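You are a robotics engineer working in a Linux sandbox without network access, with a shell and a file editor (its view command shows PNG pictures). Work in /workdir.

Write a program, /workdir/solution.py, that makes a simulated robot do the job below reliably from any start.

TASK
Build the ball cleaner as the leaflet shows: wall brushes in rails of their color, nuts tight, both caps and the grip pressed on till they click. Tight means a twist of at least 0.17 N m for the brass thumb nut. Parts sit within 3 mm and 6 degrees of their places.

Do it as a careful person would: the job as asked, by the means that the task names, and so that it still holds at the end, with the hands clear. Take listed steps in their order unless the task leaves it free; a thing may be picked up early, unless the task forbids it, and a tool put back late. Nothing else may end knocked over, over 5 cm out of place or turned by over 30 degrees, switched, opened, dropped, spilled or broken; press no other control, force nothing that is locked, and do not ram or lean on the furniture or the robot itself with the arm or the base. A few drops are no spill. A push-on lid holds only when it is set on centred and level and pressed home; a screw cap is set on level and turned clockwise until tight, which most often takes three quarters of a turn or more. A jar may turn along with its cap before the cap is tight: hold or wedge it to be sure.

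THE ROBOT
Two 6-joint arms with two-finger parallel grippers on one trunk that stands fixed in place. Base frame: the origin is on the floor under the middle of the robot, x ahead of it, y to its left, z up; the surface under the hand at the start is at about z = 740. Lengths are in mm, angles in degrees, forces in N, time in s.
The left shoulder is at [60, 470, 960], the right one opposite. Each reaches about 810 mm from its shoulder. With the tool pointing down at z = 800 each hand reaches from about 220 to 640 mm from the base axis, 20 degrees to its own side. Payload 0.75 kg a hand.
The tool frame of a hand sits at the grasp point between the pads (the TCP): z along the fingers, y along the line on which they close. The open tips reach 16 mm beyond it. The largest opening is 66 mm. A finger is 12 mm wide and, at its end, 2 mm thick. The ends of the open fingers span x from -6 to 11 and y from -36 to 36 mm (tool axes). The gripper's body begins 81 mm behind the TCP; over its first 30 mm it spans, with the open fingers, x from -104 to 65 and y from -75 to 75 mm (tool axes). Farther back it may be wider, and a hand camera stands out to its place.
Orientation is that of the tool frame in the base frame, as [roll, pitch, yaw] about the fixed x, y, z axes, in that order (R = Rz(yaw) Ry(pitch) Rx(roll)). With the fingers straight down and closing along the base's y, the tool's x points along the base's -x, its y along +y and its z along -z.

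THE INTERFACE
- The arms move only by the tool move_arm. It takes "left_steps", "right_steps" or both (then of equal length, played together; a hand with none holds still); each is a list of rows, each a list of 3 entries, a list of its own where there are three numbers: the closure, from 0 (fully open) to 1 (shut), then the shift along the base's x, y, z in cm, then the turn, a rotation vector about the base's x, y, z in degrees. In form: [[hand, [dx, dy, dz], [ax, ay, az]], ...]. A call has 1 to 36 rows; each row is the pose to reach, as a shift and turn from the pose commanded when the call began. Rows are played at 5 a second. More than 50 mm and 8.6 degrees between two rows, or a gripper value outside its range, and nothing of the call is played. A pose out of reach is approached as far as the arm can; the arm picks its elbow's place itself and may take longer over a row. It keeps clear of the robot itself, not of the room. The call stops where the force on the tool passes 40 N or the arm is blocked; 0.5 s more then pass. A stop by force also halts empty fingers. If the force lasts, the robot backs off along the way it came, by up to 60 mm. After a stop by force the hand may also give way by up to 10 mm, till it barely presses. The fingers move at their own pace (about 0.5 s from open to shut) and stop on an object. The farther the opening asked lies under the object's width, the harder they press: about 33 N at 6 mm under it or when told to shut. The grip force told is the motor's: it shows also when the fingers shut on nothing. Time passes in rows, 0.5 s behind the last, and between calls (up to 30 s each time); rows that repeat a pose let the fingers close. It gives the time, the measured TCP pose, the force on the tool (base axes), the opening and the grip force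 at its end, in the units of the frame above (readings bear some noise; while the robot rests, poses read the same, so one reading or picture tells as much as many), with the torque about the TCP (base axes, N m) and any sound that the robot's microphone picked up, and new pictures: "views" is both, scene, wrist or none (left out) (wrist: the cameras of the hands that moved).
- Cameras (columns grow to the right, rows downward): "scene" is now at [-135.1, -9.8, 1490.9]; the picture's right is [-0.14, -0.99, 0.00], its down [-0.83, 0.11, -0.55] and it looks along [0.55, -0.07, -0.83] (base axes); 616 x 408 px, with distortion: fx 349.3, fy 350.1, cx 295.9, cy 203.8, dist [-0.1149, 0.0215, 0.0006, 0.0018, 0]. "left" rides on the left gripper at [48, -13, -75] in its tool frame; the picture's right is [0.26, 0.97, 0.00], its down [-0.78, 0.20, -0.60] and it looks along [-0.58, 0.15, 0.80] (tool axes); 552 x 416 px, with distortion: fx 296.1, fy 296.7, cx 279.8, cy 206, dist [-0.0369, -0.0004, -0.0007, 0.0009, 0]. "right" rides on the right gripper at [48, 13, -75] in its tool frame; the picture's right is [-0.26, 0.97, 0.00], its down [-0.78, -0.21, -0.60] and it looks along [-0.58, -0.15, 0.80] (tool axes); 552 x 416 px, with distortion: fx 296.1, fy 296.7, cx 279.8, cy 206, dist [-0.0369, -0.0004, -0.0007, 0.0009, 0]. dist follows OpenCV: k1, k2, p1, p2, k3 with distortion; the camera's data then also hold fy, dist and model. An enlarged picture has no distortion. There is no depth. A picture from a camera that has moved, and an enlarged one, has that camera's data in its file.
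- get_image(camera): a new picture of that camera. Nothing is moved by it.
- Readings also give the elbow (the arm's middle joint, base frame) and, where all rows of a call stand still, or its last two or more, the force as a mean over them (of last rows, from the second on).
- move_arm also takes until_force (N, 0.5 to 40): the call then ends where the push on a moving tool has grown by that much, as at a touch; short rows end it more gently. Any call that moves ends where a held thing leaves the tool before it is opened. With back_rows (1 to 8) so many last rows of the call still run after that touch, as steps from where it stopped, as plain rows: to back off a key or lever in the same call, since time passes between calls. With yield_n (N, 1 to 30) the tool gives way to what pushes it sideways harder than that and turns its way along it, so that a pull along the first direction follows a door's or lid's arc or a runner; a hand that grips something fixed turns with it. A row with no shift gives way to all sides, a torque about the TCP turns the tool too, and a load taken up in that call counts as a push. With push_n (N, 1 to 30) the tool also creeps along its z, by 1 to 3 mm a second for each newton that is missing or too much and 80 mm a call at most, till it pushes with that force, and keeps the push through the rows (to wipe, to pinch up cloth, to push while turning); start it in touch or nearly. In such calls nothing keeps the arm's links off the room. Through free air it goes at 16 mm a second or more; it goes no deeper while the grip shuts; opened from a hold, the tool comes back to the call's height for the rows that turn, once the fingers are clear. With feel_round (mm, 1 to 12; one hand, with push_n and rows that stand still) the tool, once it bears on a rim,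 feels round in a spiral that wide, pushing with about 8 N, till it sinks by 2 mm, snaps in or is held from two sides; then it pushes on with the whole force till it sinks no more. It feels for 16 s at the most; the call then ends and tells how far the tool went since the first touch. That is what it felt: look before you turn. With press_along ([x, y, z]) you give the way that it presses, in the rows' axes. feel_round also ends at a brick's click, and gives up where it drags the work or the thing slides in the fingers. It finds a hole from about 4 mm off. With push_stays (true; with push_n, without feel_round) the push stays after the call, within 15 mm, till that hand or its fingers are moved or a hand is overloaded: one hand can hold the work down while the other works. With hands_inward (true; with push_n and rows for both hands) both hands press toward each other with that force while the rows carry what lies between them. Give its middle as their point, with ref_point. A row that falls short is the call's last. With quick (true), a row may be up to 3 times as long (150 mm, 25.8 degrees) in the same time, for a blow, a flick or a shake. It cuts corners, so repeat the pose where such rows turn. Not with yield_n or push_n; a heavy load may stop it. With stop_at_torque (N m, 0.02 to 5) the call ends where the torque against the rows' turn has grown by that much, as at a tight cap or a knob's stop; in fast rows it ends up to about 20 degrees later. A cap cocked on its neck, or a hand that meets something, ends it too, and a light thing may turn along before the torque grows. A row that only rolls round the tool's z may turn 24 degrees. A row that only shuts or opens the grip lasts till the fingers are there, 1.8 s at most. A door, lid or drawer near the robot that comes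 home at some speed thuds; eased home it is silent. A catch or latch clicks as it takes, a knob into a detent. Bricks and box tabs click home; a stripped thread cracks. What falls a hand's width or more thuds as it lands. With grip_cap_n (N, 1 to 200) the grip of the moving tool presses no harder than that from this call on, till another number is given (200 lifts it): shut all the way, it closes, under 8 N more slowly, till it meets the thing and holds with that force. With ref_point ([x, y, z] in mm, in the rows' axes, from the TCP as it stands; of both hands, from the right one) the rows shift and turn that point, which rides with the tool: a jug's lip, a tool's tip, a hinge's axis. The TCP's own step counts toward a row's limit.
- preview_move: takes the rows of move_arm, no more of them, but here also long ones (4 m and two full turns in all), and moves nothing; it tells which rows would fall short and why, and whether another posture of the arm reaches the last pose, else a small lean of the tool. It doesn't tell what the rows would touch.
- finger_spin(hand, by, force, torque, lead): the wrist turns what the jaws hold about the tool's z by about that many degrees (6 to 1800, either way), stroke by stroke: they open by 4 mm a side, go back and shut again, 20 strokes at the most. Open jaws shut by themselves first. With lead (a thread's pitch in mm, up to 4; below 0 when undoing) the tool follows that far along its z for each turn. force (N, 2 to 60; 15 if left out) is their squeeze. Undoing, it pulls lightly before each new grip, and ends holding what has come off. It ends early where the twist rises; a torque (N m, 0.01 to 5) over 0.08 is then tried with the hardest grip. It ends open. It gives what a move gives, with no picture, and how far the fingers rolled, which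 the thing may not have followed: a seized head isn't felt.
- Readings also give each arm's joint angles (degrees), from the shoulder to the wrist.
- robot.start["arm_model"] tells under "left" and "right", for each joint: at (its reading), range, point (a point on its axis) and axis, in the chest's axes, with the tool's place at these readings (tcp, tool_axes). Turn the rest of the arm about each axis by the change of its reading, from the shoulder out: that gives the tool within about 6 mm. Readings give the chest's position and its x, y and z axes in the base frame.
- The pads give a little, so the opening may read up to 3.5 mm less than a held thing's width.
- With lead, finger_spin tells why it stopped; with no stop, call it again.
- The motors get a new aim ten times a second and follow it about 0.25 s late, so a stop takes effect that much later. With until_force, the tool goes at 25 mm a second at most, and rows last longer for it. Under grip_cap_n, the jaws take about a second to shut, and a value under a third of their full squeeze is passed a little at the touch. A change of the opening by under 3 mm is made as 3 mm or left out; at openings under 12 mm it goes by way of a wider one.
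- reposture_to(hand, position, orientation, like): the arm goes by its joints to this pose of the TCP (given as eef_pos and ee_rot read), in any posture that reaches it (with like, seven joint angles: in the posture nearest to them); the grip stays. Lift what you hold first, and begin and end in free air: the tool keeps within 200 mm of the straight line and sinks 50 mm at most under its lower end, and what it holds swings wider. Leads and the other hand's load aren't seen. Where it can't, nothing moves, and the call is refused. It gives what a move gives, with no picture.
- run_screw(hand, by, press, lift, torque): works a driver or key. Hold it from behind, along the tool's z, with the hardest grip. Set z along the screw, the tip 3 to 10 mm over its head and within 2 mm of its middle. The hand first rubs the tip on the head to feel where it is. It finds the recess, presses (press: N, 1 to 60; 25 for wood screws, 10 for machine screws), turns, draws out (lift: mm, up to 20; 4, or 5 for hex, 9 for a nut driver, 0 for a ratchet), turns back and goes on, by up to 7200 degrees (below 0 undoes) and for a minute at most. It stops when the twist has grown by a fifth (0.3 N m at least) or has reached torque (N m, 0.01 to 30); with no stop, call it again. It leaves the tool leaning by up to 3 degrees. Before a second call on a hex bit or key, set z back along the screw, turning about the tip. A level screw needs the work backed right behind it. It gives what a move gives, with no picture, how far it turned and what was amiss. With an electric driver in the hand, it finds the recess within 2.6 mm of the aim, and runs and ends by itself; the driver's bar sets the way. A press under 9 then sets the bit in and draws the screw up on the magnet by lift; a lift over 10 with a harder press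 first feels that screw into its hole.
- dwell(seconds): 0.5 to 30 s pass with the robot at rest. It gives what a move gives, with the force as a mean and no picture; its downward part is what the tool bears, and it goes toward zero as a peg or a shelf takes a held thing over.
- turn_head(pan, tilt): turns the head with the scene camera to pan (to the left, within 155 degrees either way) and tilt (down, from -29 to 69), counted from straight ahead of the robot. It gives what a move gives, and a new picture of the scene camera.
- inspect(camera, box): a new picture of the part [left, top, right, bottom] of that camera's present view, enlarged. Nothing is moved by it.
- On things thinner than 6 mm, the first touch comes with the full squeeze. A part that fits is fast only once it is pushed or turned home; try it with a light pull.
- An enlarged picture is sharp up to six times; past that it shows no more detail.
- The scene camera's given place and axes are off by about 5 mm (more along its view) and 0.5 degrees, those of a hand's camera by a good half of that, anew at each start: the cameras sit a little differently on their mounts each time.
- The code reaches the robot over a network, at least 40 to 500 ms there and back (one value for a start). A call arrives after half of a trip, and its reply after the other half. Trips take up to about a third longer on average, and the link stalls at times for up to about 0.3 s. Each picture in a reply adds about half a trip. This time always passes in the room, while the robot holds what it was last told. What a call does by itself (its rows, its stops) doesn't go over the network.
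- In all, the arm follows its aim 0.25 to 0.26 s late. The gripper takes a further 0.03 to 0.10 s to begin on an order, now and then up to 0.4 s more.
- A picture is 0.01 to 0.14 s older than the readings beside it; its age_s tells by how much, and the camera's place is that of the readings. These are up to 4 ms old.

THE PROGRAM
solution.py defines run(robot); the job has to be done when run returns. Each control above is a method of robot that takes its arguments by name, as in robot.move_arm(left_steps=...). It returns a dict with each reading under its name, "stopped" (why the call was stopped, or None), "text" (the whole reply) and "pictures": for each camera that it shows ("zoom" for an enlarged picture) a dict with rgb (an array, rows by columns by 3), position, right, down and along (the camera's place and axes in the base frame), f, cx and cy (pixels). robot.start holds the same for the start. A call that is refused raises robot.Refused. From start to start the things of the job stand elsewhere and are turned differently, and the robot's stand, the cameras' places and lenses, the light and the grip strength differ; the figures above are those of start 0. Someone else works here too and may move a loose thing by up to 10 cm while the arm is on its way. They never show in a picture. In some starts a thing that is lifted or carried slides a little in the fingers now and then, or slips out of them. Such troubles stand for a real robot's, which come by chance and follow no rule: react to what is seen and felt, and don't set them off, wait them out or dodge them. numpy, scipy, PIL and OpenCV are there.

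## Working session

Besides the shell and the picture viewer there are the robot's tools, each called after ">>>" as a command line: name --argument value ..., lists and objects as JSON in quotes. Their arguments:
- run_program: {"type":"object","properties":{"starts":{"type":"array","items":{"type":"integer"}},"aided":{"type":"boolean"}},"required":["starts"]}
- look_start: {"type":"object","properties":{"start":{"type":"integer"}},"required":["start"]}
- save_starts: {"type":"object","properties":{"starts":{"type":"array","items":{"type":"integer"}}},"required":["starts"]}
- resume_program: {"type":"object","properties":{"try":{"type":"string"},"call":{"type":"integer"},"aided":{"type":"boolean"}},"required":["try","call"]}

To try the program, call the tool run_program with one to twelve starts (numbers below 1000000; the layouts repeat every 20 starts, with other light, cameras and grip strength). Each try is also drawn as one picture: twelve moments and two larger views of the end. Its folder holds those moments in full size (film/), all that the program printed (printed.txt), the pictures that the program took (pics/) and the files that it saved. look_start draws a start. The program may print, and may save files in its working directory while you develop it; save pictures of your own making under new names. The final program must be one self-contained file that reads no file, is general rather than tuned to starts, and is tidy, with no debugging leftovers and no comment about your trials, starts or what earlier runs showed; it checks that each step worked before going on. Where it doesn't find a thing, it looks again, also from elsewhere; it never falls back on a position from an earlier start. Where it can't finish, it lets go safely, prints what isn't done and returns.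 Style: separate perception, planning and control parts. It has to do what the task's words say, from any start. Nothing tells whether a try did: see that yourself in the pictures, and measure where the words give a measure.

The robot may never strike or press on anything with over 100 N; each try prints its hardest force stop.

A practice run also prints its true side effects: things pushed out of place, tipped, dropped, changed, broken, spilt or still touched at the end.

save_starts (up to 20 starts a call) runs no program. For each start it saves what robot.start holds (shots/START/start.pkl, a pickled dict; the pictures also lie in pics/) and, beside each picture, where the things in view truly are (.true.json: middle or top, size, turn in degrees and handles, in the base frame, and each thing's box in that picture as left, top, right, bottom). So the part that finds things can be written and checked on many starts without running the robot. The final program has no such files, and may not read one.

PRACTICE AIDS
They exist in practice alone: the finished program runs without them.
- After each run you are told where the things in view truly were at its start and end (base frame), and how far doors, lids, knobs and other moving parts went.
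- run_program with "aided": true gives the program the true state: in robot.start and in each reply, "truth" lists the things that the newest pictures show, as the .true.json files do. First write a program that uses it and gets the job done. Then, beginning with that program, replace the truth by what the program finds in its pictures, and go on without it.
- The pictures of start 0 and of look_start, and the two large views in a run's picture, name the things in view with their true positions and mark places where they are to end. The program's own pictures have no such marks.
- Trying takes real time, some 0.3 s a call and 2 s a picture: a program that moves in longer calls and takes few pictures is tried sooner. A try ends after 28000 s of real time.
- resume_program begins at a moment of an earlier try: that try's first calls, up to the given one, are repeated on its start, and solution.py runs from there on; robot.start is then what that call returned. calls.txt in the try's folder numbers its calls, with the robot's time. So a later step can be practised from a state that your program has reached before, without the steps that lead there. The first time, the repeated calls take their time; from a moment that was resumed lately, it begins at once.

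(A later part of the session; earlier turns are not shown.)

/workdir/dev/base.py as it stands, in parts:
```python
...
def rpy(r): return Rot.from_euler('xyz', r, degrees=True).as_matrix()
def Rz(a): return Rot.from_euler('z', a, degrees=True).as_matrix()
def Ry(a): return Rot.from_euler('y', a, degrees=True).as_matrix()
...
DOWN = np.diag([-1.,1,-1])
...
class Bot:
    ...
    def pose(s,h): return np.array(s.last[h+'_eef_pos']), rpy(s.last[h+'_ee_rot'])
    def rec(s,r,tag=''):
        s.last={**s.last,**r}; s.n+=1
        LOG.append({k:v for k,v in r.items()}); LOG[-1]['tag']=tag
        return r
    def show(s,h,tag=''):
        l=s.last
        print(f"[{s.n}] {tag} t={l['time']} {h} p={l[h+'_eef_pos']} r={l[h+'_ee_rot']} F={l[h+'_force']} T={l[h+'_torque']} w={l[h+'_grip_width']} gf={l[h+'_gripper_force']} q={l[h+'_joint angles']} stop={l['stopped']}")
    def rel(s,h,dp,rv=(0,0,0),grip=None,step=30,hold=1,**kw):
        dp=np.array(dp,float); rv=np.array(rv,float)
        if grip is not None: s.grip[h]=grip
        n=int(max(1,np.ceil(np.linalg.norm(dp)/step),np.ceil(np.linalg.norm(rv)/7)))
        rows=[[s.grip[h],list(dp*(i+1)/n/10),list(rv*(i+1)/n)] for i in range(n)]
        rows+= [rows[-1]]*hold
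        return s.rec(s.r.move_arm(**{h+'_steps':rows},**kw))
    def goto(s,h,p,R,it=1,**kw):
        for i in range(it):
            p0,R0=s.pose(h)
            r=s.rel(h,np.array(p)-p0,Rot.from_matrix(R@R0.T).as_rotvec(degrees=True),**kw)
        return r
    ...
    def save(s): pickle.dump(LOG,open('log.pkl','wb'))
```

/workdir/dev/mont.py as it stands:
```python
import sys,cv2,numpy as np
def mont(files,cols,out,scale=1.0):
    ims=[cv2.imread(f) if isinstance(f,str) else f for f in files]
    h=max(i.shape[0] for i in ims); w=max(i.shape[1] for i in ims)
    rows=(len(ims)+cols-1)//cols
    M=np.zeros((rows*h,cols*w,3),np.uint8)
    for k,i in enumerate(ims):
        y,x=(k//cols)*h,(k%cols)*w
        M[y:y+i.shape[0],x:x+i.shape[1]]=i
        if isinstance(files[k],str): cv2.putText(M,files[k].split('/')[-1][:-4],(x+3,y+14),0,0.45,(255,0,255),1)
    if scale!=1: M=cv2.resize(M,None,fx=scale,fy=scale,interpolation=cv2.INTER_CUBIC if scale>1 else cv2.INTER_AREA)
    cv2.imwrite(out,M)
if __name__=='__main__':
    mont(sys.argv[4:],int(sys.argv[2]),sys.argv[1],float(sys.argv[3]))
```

View /tmp/a.png

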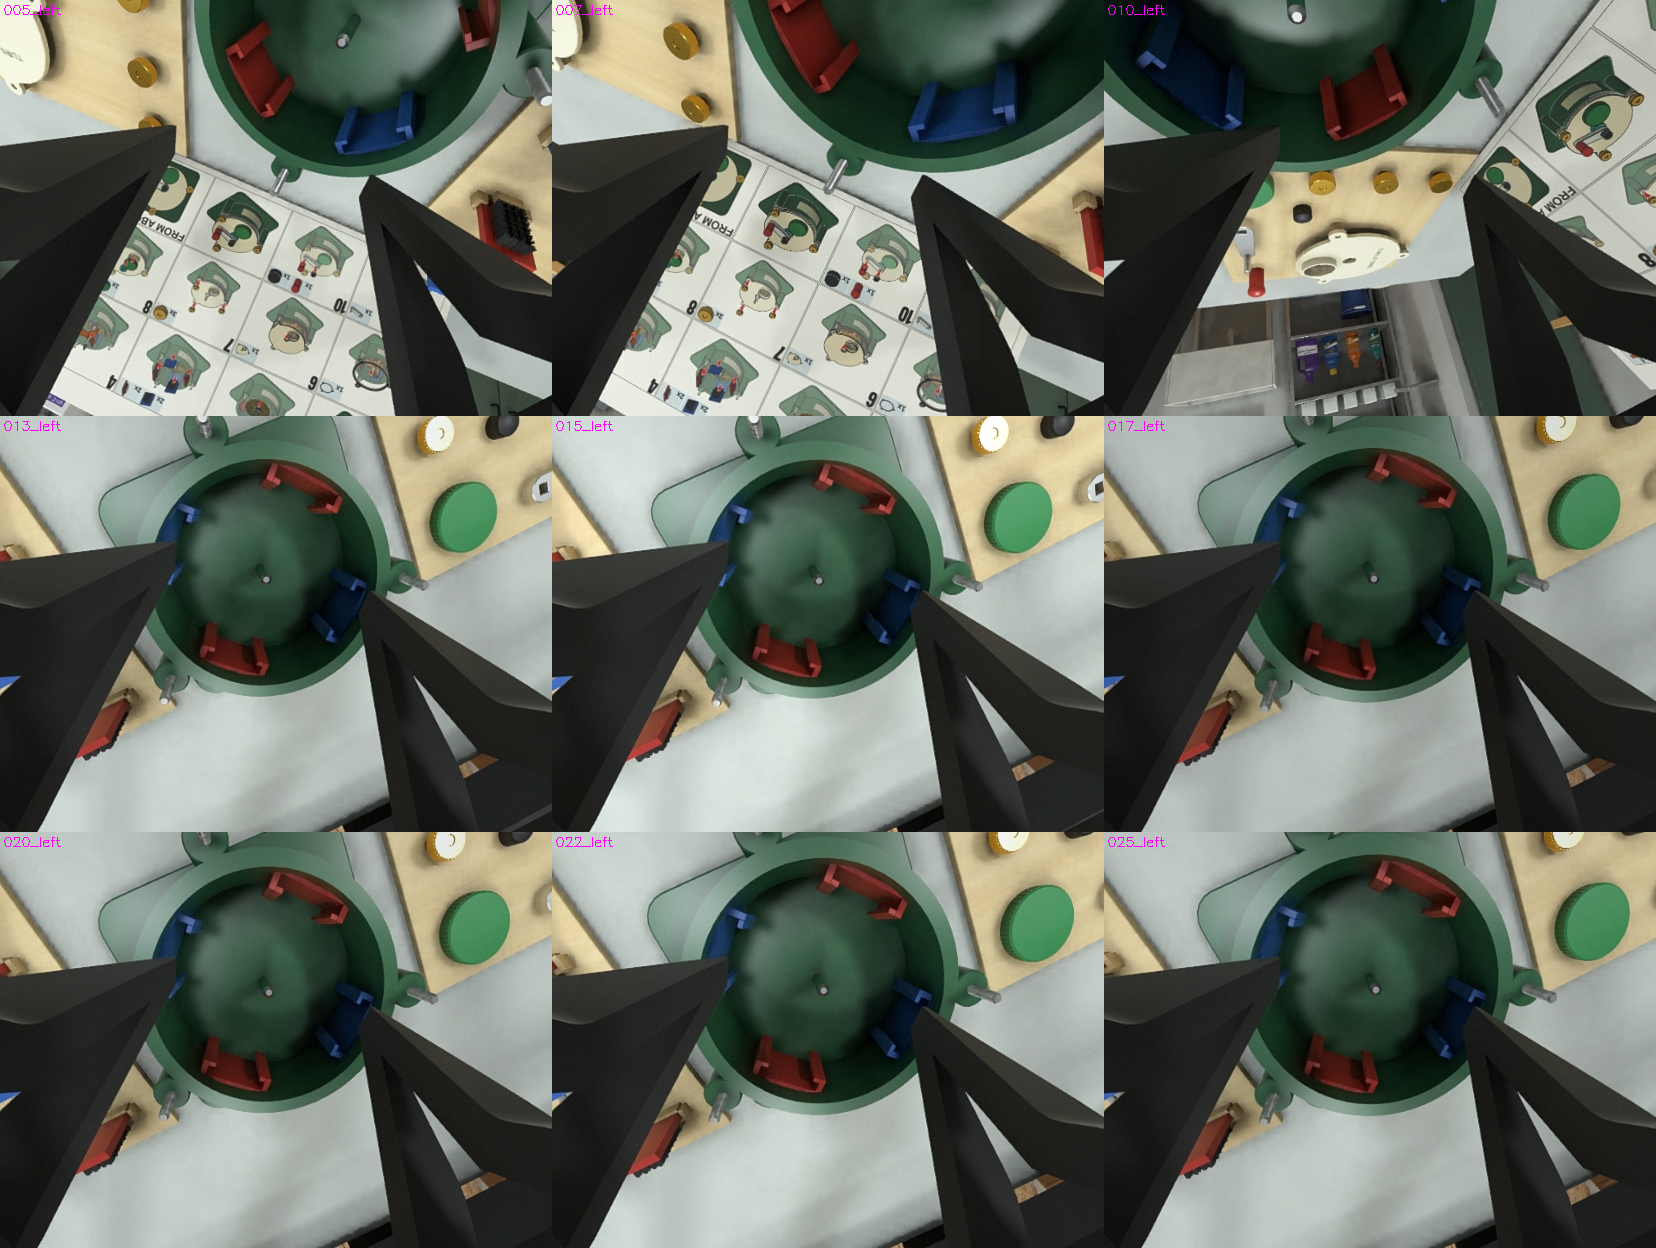

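```bash
cd /workdir; cat >> dev/base.py <<'EOF'
class Kin:
    def __init__(s,m,chest):
        k=[0,1,3,4,5,6]
        s.q0=np.array(m['at'])[k]; s.rng=np.array(m['range'])[k]; s.pt=np.array(m['point'])[k]+chest; s.ax=np.array(m['axis'])[k]
        s.ax/=np.linalg.norm(s.ax,axis=1)[:,None]
        s.p0=np.array(m['tcp'])+chest; s.R0=Rot.from_matrix(np.array(m['tool_axes']).T).as_matrix()
    def fk(s,q,jac=False):
        R=np.eye(3); t=np.zeros(3); A=[];P=[]
        for i in range(6):
            A.append(R@s.ax[i]); P.append(R@s.pt[i]+t)
            Ri=Rot.from_rotvec(s.ax[i]*(q[i]-s.q0[i]),degrees=True).as_matrix()
            t=t+R@(s.pt[i]-Ri@s.pt[i]); R=R@Ri
        p=R@s.p0+t; Rt=R@s.R0
        if not jac: return p,Rt
        A=np.array(A); J=np.vstack([np.radians(np.cross(A,p-np.array(P))).T,A.T])
        return p,Rt,J
    def ik(s,p,R,q):
        q=np.array(q,float)
        for i in range(60):
            pp,RR,J=s.fk(q,True)
            e=np.r_[p-pp,Rot.from_matrix(R@RR.T).as_rotvec(degrees=True)*3]; J[3:]*=3
            if np.abs(e).max()<1e-3: break
            d=np.linalg.solve(J.T@J+1e-2*np.eye(6),J.T@e); q+=d*min(1,20/np.abs(d).max())
            q[2]=max(q[2],2)
        return q,np.abs(e).max()
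def q6(r,h): return np.array(r[h+'_joint angles'])[[0,1,3,4,5,6]]
def lean(h,p,maxr=585,yaw=0):
    sh=np.array([60,470 if h=='left' else -470,960.])
    d=np.array(p)-sh; az=np.degrees(np.arctan2(d[1],d[0]))
    for a in range(0,80):
        R=Rz(az)@Ry(-a)@Rz(-az)@Rz(yaw)@DOWN
        if np.linalg.norm(np.array(p)-200*R[:,2]-sh)<maxr: return R
EOF
cat > dev/e3.py <<'EOF'
def run(robot):
    b=Bot(robot)
    K=Kin(robot.start['arm_model']['left'],np.array([0,0,960.]))
    b.goto('right',[350,-400,1050],DOWN)
    pc,Rc=[np.array(robot.start['left_eef_pos']),rpy(robot.start['left_ee_rot'])]
    def mv(v,tag,**kw):
        nonlocal pc
        pc=pc+v; b.rel('left',v,**kw); q=q6(b.last,'left')
        qc,_=K.ik(pc,Rc,q); p,R=b.pose('left')
        print(tag,'cmd',pc.round(1),'err',(p-pc).round(1),'dq',(q-qc).round(1),'F',b.last['left_force'])
    mv(np.array([330,60,900])-pc,'go')
    for k in range(3): mv(np.zeros(3),'stay')
    for ax in range(3):
        for d in [1.5]*6+[-1.5]*8:
            v=np.zeros(3); v[ax]=d
            mv(v,'%d %+.1f'%(ax,d))
    b.save()
EOF
cat dev/base.py dev/e3.py > solution.py
```

```text
(no output)
```

>>> run_program --starts '[0]'

```text
start 0: the program ran to its end; ended at 60 s after 47 calls; force stops 0; side effects: none; picture: runs/005_start0/film.png
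truly, at the start (base frame, mm): ball cleaner tub middle [515.0, 11.0, 791.0], turned -94.0 degrees; round floor brush middle [605.0, 362.0, 761.0], turned -90.0 degrees; red wall brush middle [460.0, 185.0, 779.0], turned -90.0 degrees; red wall brush middle [600.0, 185.0, 779.0], turned -90.0 degrees; blue wall brush middle [530.0, 185.0, 779.0], turned -90.0 degrees; blue wall brush middle [670.0, 185.0, 779.0], turned -90.0 degrees; paddle rotor middle [473.0, 291.0, 793.0], turned -30.0 degrees; seal ring middle [615.0, 362.0, 763.0], turned -90.0 degrees; teal bushing middle [472.0, 405.0, 758.0], turned -90.0 degrees; ball cleaner lid middle [615.0, -342.0, 769.0], turned -90.0 degrees; crank arm middle [465.0, -275.0, 767.0], turned -90.0 degrees; brass thumb nut middle [675.0, -155.0, 757.0], turned -90.0 degrees; brass thumb nut middle [610.0, -155.0, 757.0], turned -90.0 degrees; brass thumb nut middle [545.0, -155.0, 757.0], turned -90.0 degrees; green port cap middle [472.0, -168.0, 755.0], turned -90.0 degrees; black shaft cap middle [530.0, -218.0, 757.0], turned -90.0 degrees
truly, at the end (base frame, mm): ball cleaner tub middle [515.0, 11.0, 791.0], turned -94.0 degrees; round floor brush middle [605.0, 362.0, 761.0], turned -90.0 degrees; red wall brush middle [460.0, 185.0, 779.0], turned -90.0 degrees; red wall brush middle [600.0, 185.0, 779.0], turned -90.0 degrees; blue wall brush middle [530.0, 185.0, 779.0], turned -90.0 degrees; blue wall brush middle [670.0, 185.0, 779.0], turned -90.0 degrees; paddle rotor middle [473.0, 291.0, 793.0], turned -30.0 degrees; seal ring middle [615.0, 362.0, 763.0], turned -90.0 degrees; teal bushing middle [472.0, 405.0, 758.0], turned -90.0 degrees; ball cleaner lid middle [615.0, -342.0, 769.0], turned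 -90.0 degrees; crank arm middle [465.0, -275.0, 767.0], turned -90.0 degrees; brass thumb nut middle [675.0, -155.0, 757.0], turned -90.0 degrees; brass thumb nut middle [610.0, -155.0, 757.0], turned -90.0 degrees; brass thumb nut middle [545.0, -155.0, 757.0], turned -90.0 degrees; green port cap middle [472.0, -168.0, 755.0], turned -90.0 degrees; black shaft cap middle [530.0, -218.0, 757.0], turned -90.0 degrees
5, 0.1]
1 +1.5 cmd [327.   67.5 900. ] err [-1.4  0.5 -7.9] dq [ 0.2  0.8  0.2 -0.2 -0.2  0.1] F [5.0, -8.7, -0.2]
1 +1.5 cmd [327.  69. 900.] err [-2.3  0.  -7.8] dq [ 0.3  0.7  0.3 -0.2 -0.2  0.2] F [4.8, -8.1, -0.8]
1 -1.5 cmd [327.   67.5 900. ] err [-2.2  1.6 -7.7] dq [ 0.2  0.5  0.7 -0.2 -0.4  0.1] F [0.9, -2.1, -2.7]
1 -1.5 cmd [327.  66. 900.] err [-2.4  3.4 -7.4] dq [ 0.1  0.3  1.1 -0.2 -0.5  0. ] F [-0.5, 0.7, -2.7]
1 -1.5 cmd [327.   64.5 900. ] err [-1.7  3.6 -4.9] dq [ 0.   0.   1.  -0.2 -0.3 -0. ] F [-2.3, 3.5, -2.9]
1 -1.5 cmd [327.  63. 900.] err [-0.5  4.  -2.8] dq [-0.1 -0.2  1.1 -0.2 -0.3 -0.1] F [-3.5, 3.8, -2.0]
1 -1.5 cmd [327.   61.5 900. ] err [-0.1  4.1 -0.6] dq [-0.2 -0.5  1.  -0.2 -0.3 -0.2] F [-3.9, 6.4, -0.2]
1 -1.5 cmd [327.  60. 900.] err [0.4 5.  0.1] dq [-0.3 -0.7  1.2 -0.2 -0.4 -0.2] F [-4.3, 5.9, -1.3]
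1 -1.5 cmd [327.   58.5 900. ] err [0.1 4.  1.4] dq [-0.2 -0.8  0.9 -0.2 -0.3 -0.1] F [-3.6, 7.2, -0.9]
1 -1.5 cmd [327.  57. 900.] err [0.  3.6 1.1] dq [-0.2 -0.7  1.  -0.2 -0.3 -0.1] F [-3.8, 7.7, -0.8]
2 +1.5 cmd [327.   57.  901.5] err [0.  3.5 0.3] dq [-0.2 -0.5  0.9 -0.2 -0.4 -0.1] F [-3.3, 5.7, -0.7]
2 +1.5 cmd [327.  57. 903.] err [-0.1  3.6 -0.7] dq [-0.2 -0.5  1.  -0.2 -0.4 -0.1] F [-3.3, 6.2, -0.3]
2 +1.5 cmd [327.   57.  904.5] err [ 0.1  3.8 -2.2] dq [-0.2 -0.4  1.1 -0.2 -0.5 -0.1] F [-3.6, 5.9, -0.1]
2 +1.5 cmd [327.  57. 906.] err [ 0.2  3.5 -1.8] dq [-0.2 -0.3  0.9 -0.2 -0.3 -0.1] F [-2.6, 5.2, -1.2]
2 +1.5 cmd [327.   57.  907.5] err [ 0.   3.7 -3.1] dq [-0.2 -0.2  0.9 -0.2 -0.4 -0.1] F [-2.7, 5.0, -0.8]
2 +1.5 cmd [327.  57. 909.] err [-0.5  4.2 -3.9] dq [-0.2 -0.1  1.  -0.2 -0.4 -0.1] F [-2.1, 4.2, -0.6]
2 -1.5 cmd [327.   57.  907.5] err [-0.5  4.  -2.2] dq [-0.2 -0.2  0.8 -0.2 -0.1 -0.1] F [-1.3, 2.0, 0.2]
2 -1.5 cmd [327.  57. 906.] err [ 0.4  2.6 -0.7] dq [-0.1 -0.3  0.7 -0.2 -0.3 -0.1] F [0.2, 0.3, 0.3]
2 -1.5 cmd [327.   57.  904.5] err [0.6 2.1 0.7] dq [-0.1 -0.4  0.5 -0.2 -0.2 -0. ] F [0.9, 0.2, 0.5]
2 -1.5 cmd [327.  57. 903.] err [1.1 1.1 1.9] dq [-0.1 -0.5  0.4 -0.2 -0.3 -0. ] F [1.7, -2.2, 1.9]
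2 -1.5 cmd [327.   57.  901.5] err [0.9 1.2 2.4] dq [-0.1 -0.5  0.4 -0.2 -0.3 -0. ] F [2.0, -2.0, 0.8]
2 -1.5 cmd [327.  57. 900.] err [1.  1.  3.7] dq [-0.1 -0.6  0.3 -0.2 -0.2 -0. ] F [1.0, -1.3, 1.4]
2 -1.5 cmd [327.   57.  898.5] err [1.5 0.5 4.6] dq [-0.1 -0.7  0.2 -0.2 -0.3 -0. ] F [0.4, -0.5, 3.1]
2 -1.5 cmd [327.  57. 897.] err [1.4 0.2 4.3] dq [-0.1 -0.6  0.2 -0.2 -0.2 -0. ] F [0.1, -0.2, 2.0]
```

```bash
cd /workdir; R=$(ls -d runs/* | tail -1); head -32 $R/printed.txt | tr -s ' '
```

```text
go cmd [330. 60. 900.] err [-0.8 4.1 1. ] dq [-0.1 -0.8 1.1 -0.1 -0.1 -0.4] F [-4.9, 6.8, 0.8]
stay cmd [330. 60. 900.] err [-0.7 3.9 1.1] dq [-0.1 -0.7 1. -0.1 -0.2 -0.4] F [-3.7, 6.6, 1.0]
stay cmd [330. 60. 900.] err [-0.6 3.7 1.2] dq [-0.1 -0.7 1. -0.1 -0.2 -0.4] F [-3.2, 5.4, -0.3]
stay cmd [330. 60. 900.] err [-0.6 3.6 1.2] dq [-0.1 -0.7 0.9 -0.1 -0.2 -0.4] F [-3.0, 6.1, 0.4]
0 +1.5 cmd [331.5 60. 900. ] err [-1.7 3. 0.5] dq [ 0. -0.6 1.1 -0.1 -0.3 -0.1] F [-3.9, 6.0, -0.4]
0 +1.5 cmd [333. 60. 900.] err [-2.5 1.8 1.6] dq [ 0.2 -0.7 1. -0.1 -0.4 0. ] F [-4.8, 7.3, -0.2]
0 +1.5 cmd [334.5 60. 900. ] err [-3.2 0.6 0.8] dq [ 0.2 -0.7 0.9 -0. -0.4 0.1] F [-5.4, 6.7, -0.6]
0 +1.5 cmd [336. 60. 900.] err [-3.4 1.1 1.2] dq [ 0.3 -0.7 0.9 -0. -0.3 0.2] F [-4.4, 6.9, -0.8]
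0 +1.5 cmd [337.5 60. 900. ] err [-3.1 1.1 1.1] dq [ 0.2 -0.7 0.9 -0. -0.3 0.3] F [-3.1, 4.7, -0.6]
0 +1.5 cmd [339. 60. 900.] err [-3.7 1.3 0.9] dq [ 0.3 -0.8 1.1 -0. -0.4 0.3] F [-5.1, 6.8, -0.2]
0 -1.5 cmd [337.5 60. 900. ] err [-1.9 0.9 0.9] dq [ 0.1 -0.6 0.8 -0. -0.4 0.2] F [-2.1, 1.1, -0.4]
0 -1.5 cmd [336. 60. 900.] err [-0.3 0.9 0.8] dq [-0. -0.4 0.4 -0. -0.3 0. ] F [1.1, -0.5, 1.1]
0 -1.5 cmd [334.5 60. 900. ] err [1.1 0.9 0.4] dq [-0.2 -0.2 0.2 -0. -0.2 -0.1] F [2.2, -2.6, 1.1]
0 -1.5 cmd [333. 60. 900.] err [ 1.9 1.7 -1.1] dq [-0.3 0. 0.3 -0.1 -0.3 -0.3] F [2.5, -4.6, 1.3]
0 -1.5 cmd [331.5 60. 900. ] err [ 2.7 2.1 -2.1] dq [-0.4 0.2 0.2 -0.1 -0.2 -0.3] F [3.7, -3.3, 0.3]
0 -1.5 cmd [330. 60. 900.] err [ 2.3 2. -3. ] dq [-0.3 0.2 0.1 -0.1 -0.1 -0.3] F [4.0, -4.8, 0.3]
0 -1.5 cmd [328.5 60. 900. ] err [ 1.6 2.3 -4.5] dq [-0.2 0.4 0.2 -0.1 -0.1 -0.3] F [5.1, -5.4, -0.1]
0 -1.5 cmd [327. 60. 900.] err [ 2.2 2.3 -5.7] dq [-0.3 0.6 0.1 -0.1 -0.2 -0.3] F [4.7, -6.8, -0.5]
1 +1.5 cmd [327. 61.5 900. ] err [ 1.4 1.8 -7.2] dq [-0.2 0.8 0.1 -0.1 -0.2 -0.2] F [4.1, -6.8, -0.4]
1 +1.5 cmd [327. 63. 900.] err [ 0.6 2. -7.9] dq [-0.1 0.8 0.3 -0.2 -0.2 -0.1] F [5.6, -7.1, -0.7]
1 +1.5 cmd [327. 64.5 900. ] err [-0.2 1.5 -7.7] dq [ 0. 0.7 0.2 -0.2 -0.2 -0. ] F [4.8, -7.4, -0.9]
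1 +1.5 cmd [327. 66. 900.] err [-0.7 0.6 -7.7] dq [ 0.1 0.9 0.1 -0.2 -0.2 0. ] F [5.4, -7.5, 0.1]
1 +1.5 cmd [327. 67.5 900. ] err [-1.4 0.5 -7.9] dq [ 0.2 0.8 0.2 -0.2 -0.2 0.1] F [5.0, -8.7, -0.2]
1 +1.5 cmd [327. 69. 900.] err [-2.3 0. -7.8] dq [ 0.3 0.7 0.3 -0.2 -0.2 0.2] F [4.8, -8.1, -0.8]
1 -1.5 cmd [327. 67.5 900. ] err [-2.2 1.6 -7.7] dq [ 0.2 0.5 0.7 -0.2 -0.4 0.1] F [0.9, -2.1, -2.7]
1 -1.5 cmd [327. 66. 900.] err [-2.4 3.4 -7.4] dq [ 0.1 0.3 1.1 -0.2 -0.5 0. ] F [-0.5, 0.7, -2.7]
1 -1.5 cmd [327. 64.5 900. ] err [-1.7 3.6 -4.9] dq [ 0. 0. 1. -0.2 -0.3 -0. ] F [-2.3, 3.5, -2.9]
1 -1.5 cmd [327. 63. 900.] err [-0.5 4. -2.8] dq [-0.1 -0.2 1.1 -0.2 -0.3 -0.1] F [-3.5, 3.8, -2.0]
1 -1.5 cmd [327. 61.5 900. ] err [-0.1 4.1 -0.6] dq [-0.2 -0.5 1. -0.2 -0.3 -0.2] F [-3.9, 6.4, -0.2]
1 -1.5 cmd [327. 60. 900.] err [0.4 5. 0.1] dq [-0.3 -0.7 1.2 -0.2 -0.4 -0.2] F [-4.3, 5.9, -1.3]
1 -1.5 cmd [327. 58.5 900. ] err [0.1 4. 1.4] dq [-0.2 -0.8 0.9 -0.2 -0.3 -0.1] F [-3.6, 7.2, -0.9]
1 -1.5 cmd [327. 57. 900.] err [0. 3.6 1.1] dq [-0.2 -0.7 1. -0.2 -0.3 -0.1] F [-3.8, 7.7, -0.8]
```

```bash
cd /workdir; cat >> dev/base.py <<'EOF'
class Two(Bot):
    def __init__(s,robot):
        Bot.__init__(s,robot)
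        s.K={h:Kin(robot.start['arm_model'][h],np.array([0,0,960.])) for h in('left','right')}
        s.cmd={h:s.pose(h) for h in('left','right')}
    def go(s,tg,grip=None,step=45,**kw):
        n=1;D={}
        for h,(p,R) in tg.items():
            p0,R0=s.cmd[h]; D[h]=(np.array(p)-p0,Rot.from_matrix(R@R0.T).as_rotvec(degrees=True))
            n=max(n,np.ceil(np.linalg.norm(D[h][0])/step),np.ceil(np.linalg.norm(D[h][1])/8.2))
        n=int(n); a={}
        for h,(dp,rv) in D.items():
            if grip is not None: s.grip[h]=grip
            q=q6(s.last,h); p0,R0=s.cmd[h]
            for i in range(n):
                q,e=s.K[h].ik(p0+dp*(i+1)/n,Rot.from_rotvec(rv*(i+1)/n,degrees=True).as_matrix()@R0,q)
                if e>0.1 or (q<s.K[h].rng[:,0]).any() or (q>s.K[h].rng[:,1]).any(): print('UNREACH',h,tg[h][0],i,q.round(),e)
            a[h+'_steps']=[[s.grip[h],list(dp*(i+1)/n/10),list(rv*(i+1)/n)] for i in range(n)]
            s.cmd[h]=(np.array(tg[h][0],float),tg[h][1])
        r=s.rec(s.r.move_arm(**a,**kw))
        if r['stopped']: print('STOP',r['stopped'])
        return r
EOF
cat > dev/e4.py <<'EOF'
def run(robot):
    b=Two(robot)
    tub=[t for t in robot.start['truth'] if 'tub' in t['name']][0]; c=np.array(tub['centre'])
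    L=lambda p,yaw=0:(p,lean('left',p,yaw=yaw)); Rr=lambda p,yaw=0:(p,lean('right',p,yaw=yaw))
    b.go({'left':L([350,300,980]),'right':Rr([350,-300,980])})
    b.rec(robot.turn_head(pan=0,tilt=48))
    if abs(c[0]-515)<1:
        b.go({'left':L([460,185,835]),'right':Rr([465,-250,800])},views='wrist')
        b.go({'left':L([473,291,860]),'right':Rr([470,-370,810])},views='wrist')
        b.go({'left':L([475,405,850]),'right':Rr([570,-342,830])},views='wrist')
        b.go({'left':L([475,405,790]),'right':Rr([535,-190,790])},views='wrist')
        b.go({'left':L([590,362,840]),'right':Rr([472,-168,790])},views='wrist')
        b.go({'left':L([500,200,880],-80),'right':Rr([400,-250,900])},views='wrist')
        b.go({'left':L([465,185,830],-80)},views='wrist')
        b.go({'left':L([400,250,900],0)})
        for g in (0.25,0.5,0.75,1.0):
            b.go({'left':b.cmd['left'],'right':b.cmd['right']},grip=g,views='wrist'); b.show('left'); 
    else:
        b.go({'left':L([c[0]-30,c[1]+10,900])},grip=1.0,views='wrist')
        b.go({'left':L([c[0]-30,c[1]+10,805])},views='both'); b.show('left')
        b.go({'left':L([c[0]-100,c[1]+10,805])},step=15,views='both'); b.show('left')
        b.go({'left':L([c[0]-220,c[1]+10,805])},step=15,views='both'); b.show('left')
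        b.go({'left':L([c[0]-205,c[1]+10,805])},step=15)
        b.go({'left':L([c[0]-205,c[1]+10,900])},grip=0,views='both')
        b.go({'left':L([c[0]-160,c[1]+10,870])},views='wrist')
    b.save()
EOF
cat dev/base.py dev/e4.py > solution.py
```

```text
(no output)
```

>>> run_program --starts '[0,1]' --aided true

```text
start 0: the program ran to its end; ended at 27 s after 14 calls; force stops 0; side effects: none; picture: runs/006_start0/film.png
truly, at the start (base frame, mm): ball cleaner tub middle [515.0, 11.0, 791.0], turned -94.0 degrees; round floor brush middle [605.0, 362.0, 761.0], turned -90.0 degrees; red wall brush middle [460.0, 185.0, 779.0], turned -90.0 degrees; red wall brush middle [600.0, 185.0, 779.0], turned -90.0 degrees; blue wall brush middle [530.0, 185.0, 779.0], turned -90.0 degrees; blue wall brush middle [670.0, 185.0, 779.0], turned -90.0 degrees; paddle rotor middle [473.0, 291.0, 793.0], turned -30.0 degrees; seal ring middle [615.0, 362.0, 763.0], turned -90.0 degrees; teal bushing middle [472.0, 405.0, 758.0], turned -90.0 degrees; ball cleaner lid middle [615.0, -342.0, 769.0], turned -90.0 degrees; crank arm middle [465.0, -275.0, 767.0], turned -90.0 degrees; brass thumb nut middle [675.0, -155.0, 757.0], turned -90.0 degrees; brass thumb nut middle [610.0, -155.0, 757.0], turned -90.0 degrees; brass thumb nut middle [545.0, -155.0, 757.0], turned -90.0 degrees; green port cap middle [472.0, -168.0, 755.0], turned -90.0 degrees; black shaft cap middle [530.0, -218.0, 757.0], turned -90.0 degrees
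truly, at the end (base frame, mm): ball cleaner tub middle [515.0, 11.0, 791.0], turned -94.0 degrees; round floor brush middle [605.0, 362.0, 761.0], turned -90.0 degrees; red wall brush middle [460.0, 185.0, 779.0], turned -90.0 degrees; red wall brush middle [600.0, 185.0, 779.0], turned -90.0 degrees; blue wall brush middle [530.0, 185.0, 779.0], turned -90.0 degrees; blue wall brush middle [670.0, 185.0, 779.0], turned -90.0 degrees; paddle rotor middle [473.0, 291.0, 793.0], turned -30.0 degrees; seal ring middle [615.0, 362.0, 763.0], turned -90.0 degrees; teal bushing middle [472.0, 405.0, 758.0], turned -90.0 degrees; ball cleaner lid middle [617.0, -346.0, 769.0], turned -89.0 degrees; crank arm middle [465.0, -280.0, 767.0], turned -89.0 degrees; brass thumb nut middle [673.0, -158.0, 757.0], turned -89.0 degrees; brass thumb nut middle [609.0, -159.0, 757.0], turned -89.0 degrees; brass thumb nut middle [544.0, -160.0, 757.0], turned -89.0 degrees; green port cap middle [471.0, -174.0, 755.0], turned -89.0 degrees; black shaft cap middle [530.0, -223.0, 757.0], turned -89.0 degrees
[11]  t=21.4 left p=[397.4, 249.0, 897.6] r=[-179.8, -0.6, 179.5] F=[4.9, -4.7, -2.1] T=[0.03, 0.04, -0.03] w=50.0 gf=0.1 q=[33.0, 15.5, 0.0, 101.5, 0.5, 63.5, 32.2] stop=None
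[12]  t=23.0 left p=[397.4, 249.2, 897.7] r=[-179.8, -0.6, 179.6] F=[5.1, -3.5, -1.2] T=[0.05, 0.03, -0.06] w=33.1 gf=0.0 q=[33.0, 15.4, 0.0, 101.5, 0.5, 63.5, 32.2] stop=None
[13]  t=25.0 left p=[397.4, 249.4, 897.8] r=[-179.8, -0.5, 179.6] F=[4.8, -4.2, -1.1] T=[0.04, -0.02, -0.09] w=16.9 gf=0.1 q=[32.9, 15.4, 0.0, 101.5, 0.5, 63.5, 32.3] stop=None
[14]  t=26.5 left p=[397.3, 249.5, 897.9] r=[-179.8, -0.5, 179.6] F=[3.5, -1.9, -0.4] T=[0.0, -0.05, -0.1] w=0.0 gf=25.8 q=[32.9, 15.4, 0.0, 101.6, 0.5, 63.5, 32.3] stop=None

start 1: the program ran to its end; ended at 16 s after 9 calls; force stops 0; side effects: none; picture: runs/006_start1/film.png
truly, at the start (base frame, mm): ball cleaner tub middle [493.0, 20.0, 791.0], turned -96.0 degrees; round floor brush middle [605.0, 362.0, 761.0], turned -90.0 degrees; red wall brush middle [460.0, 185.0, 779.0], turned -90.0 degrees; red wall brush middle [600.0, 185.0, 779.0], turned -90.0 degrees; blue wall brush middle [530.0, 185.0, 779.0], turned -90.0 degrees; blue wall brush middle [670.0, 185.0, 779.0], turned -90.0 degrees; paddle rotor middle [473.0, 291.0, 793.0], turned -30.0 degrees; seal ring middle [615.0, 362.0, 763.0], turned -90.0 degrees; teal bushing middle [472.0, 405.0, 758.0], turned -90.0 degrees; ball cleaner lid middle [615.0, -342.0, 769.0], turned -90.0 degrees; crank arm middle [465.0, -275.0, 767.0], turned -90.0 degrees; brass thumb nut middle [675.0, -155.0, 757.0], turned -90.0 degrees; brass thumb nut middle [610.0, -155.0, 757.0], turned -90.0 degrees; brass thumb nut middle [545.0, -155.0, 757.0], turned -90.0 degrees; green port cap middle [472.0, -168.0, 755.0], turned -90.0 degrees; black shaft cap middle [530.0, -218.0, 757.0], turned -90.0 degrees
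truly, at the end (base frame, mm): ball cleaner tub middle [350.0, 48.0, 791.0], turned -77.0 degrees; red wall brush middle [454.0, 195.0, 779.0], turned -92.0 degrees; red wall brush middle [593.0, 191.0, 779.0], turned -92.0 degrees; blue wall brush middle [524.0, 193.0, 779.0], turned -92.0 degrees; blue wall brush middle [663.0, 188.0, 779.0], turned -92.0 degrees; paddle rotor middle [470.0, 301.0, 793.0], turned -32.0 degrees; seal ring middle [615.0, 367.0, 763.0], turned -92.0 degrees; teal bushing middle [473.0, 414.0, 758.0], turned -92.0 degrees; ball cleaner lid middle [615.0, -342.0, 769.0], turned -90.0 degrees; crank arm middle [465.0, -275.0, 767.0], turned -90.0 degrees; brass thumb nut middle [675.0, -155.0, 757.0], turned -90.0 degrees; brass thumb nut middle [610.0, -155.0, 757.0], turned -90.0 degrees; brass thumb nut middle [545.0, -155.0, 757.0], turned -90.0 degrees; green port cap middle [472.0, -168.0, 755.0], turned -90.0 degrees; black shaft cap middle [530.0, -218.0, 757.0], turned -90.0 degrees; red crank grip middle [470.0, -390.0, 769.0], turned -90.0 degrees
[4]  t=6.8 left p=[459.2, 35.1, 803.6] r=[-177.2, 2.4, 179.9] F=[-8.5, 9.6, 0.6] T=[-0.07, -0.01, -0.06] w=0.0 gf=25.9 q=[47.4, 57.5, 0.0, 45.6, 0.2, 73.2, 47.1] stop=None
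[5]  t=8.9 left p=[424.7, 53.7, 801.2] r=[-179.8, 1.6, -177.3] F=[11.7, -3.0, -0.7] T=[-0.21, 0.38, -0.1] w=0.0 gf=25.5 q=[49.2, 50.2, 0.0, 60.4, -1.2, 68.4, 52.3] stop=None
[6]  t=11.5 left p=[317.3, 51.5, 804.8] r=[-179.8, 2.2, -176.4] F=[17.4, -5.6, 0.7] T=[0.08, -0.05, -0.11] w=0.0 gf=25.9 q=[59.2, 37.8, 0.0, 83.5, -2.2, 57.5, 63.9] stop=None
```

```bash
cd /workdir; for R in $(ls -d runs/* | tail -2); do ls -la --time-style=full-iso $R | cut -c30-; ls $R/pics | grep png | tr '\n' ' '; done
```

```text
4096 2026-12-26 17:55:09.127489755 +0000 .
4096 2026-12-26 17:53:40.399486013 +0000 ..
 253 1970-01-01 00:00:00.000000000 +0000 calls.txt
4096 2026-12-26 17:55:09.119489755 +0000 film
5383 1970-01-01 00:00:00.000000000 +0000 film.png
3483 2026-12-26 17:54:35.787488349 +0000 log.pkl
4096 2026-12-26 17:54:35.761118688 +0000 pics
 704 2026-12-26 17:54:35.779488349 +0000 printed.txt
6138 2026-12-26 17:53:39.634333573 +0000 solution.py
000_left.png 000_right.png 000_scene.png 002_scene.png 003_left.png 003_right.png 004_left.png 004_right.png 005_left.png 005_right.png 007_left.png 007_right.png 008_left.png 008_right.png 009_left.png 009_right.png 011_left.png 013_left.png 013_right.png 015_left.png 015_right.png 016_left.png 016_right.png 017_left.png 017_right.png 
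096 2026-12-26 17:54:44.203488704 +0000 .
096 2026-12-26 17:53:40.399486013 +0000 ..
158 1970-01-01 00:00:00.000000000 +0000 calls.txt
096 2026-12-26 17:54:44.195488703 +0000 film
448 1970-01-01 00:00:00.000000000 +0000 film.png
820 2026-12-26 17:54:21.347487740 +0000 log.pkl
096 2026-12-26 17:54:21.330365596 +0000 pics
521 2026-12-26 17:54:10.231487271 +0000 printed.txt
138 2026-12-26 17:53:40.407402116 +0000 solution.py
000_left.png 000_right.png 000_scene.png 002_scene.png 003_left.png 004_left.png 004_scene.png 005_left.png 005_scene.png 006_left.png 006_scene.png 008_left.png 008_scene.png 009_left.png 
```

```bash
cd /workdir; P=runs/006_start0/pics; python3 dev/mont.py /tmp/a.png 3 1 $P/00[3-9]_left.png $P/011_left.png $P/01[57]_left.png;  python3 dev/mont.py /tmp/b.png 3 1 $P/00[3-8]_right.png; P=runs/006_start1/pics;  python3 dev/mont.py /tmp/c.png 3 0.9 $P/00[4568]_scene.png $P/00[89]_left.png
```

```text
(no output)
```

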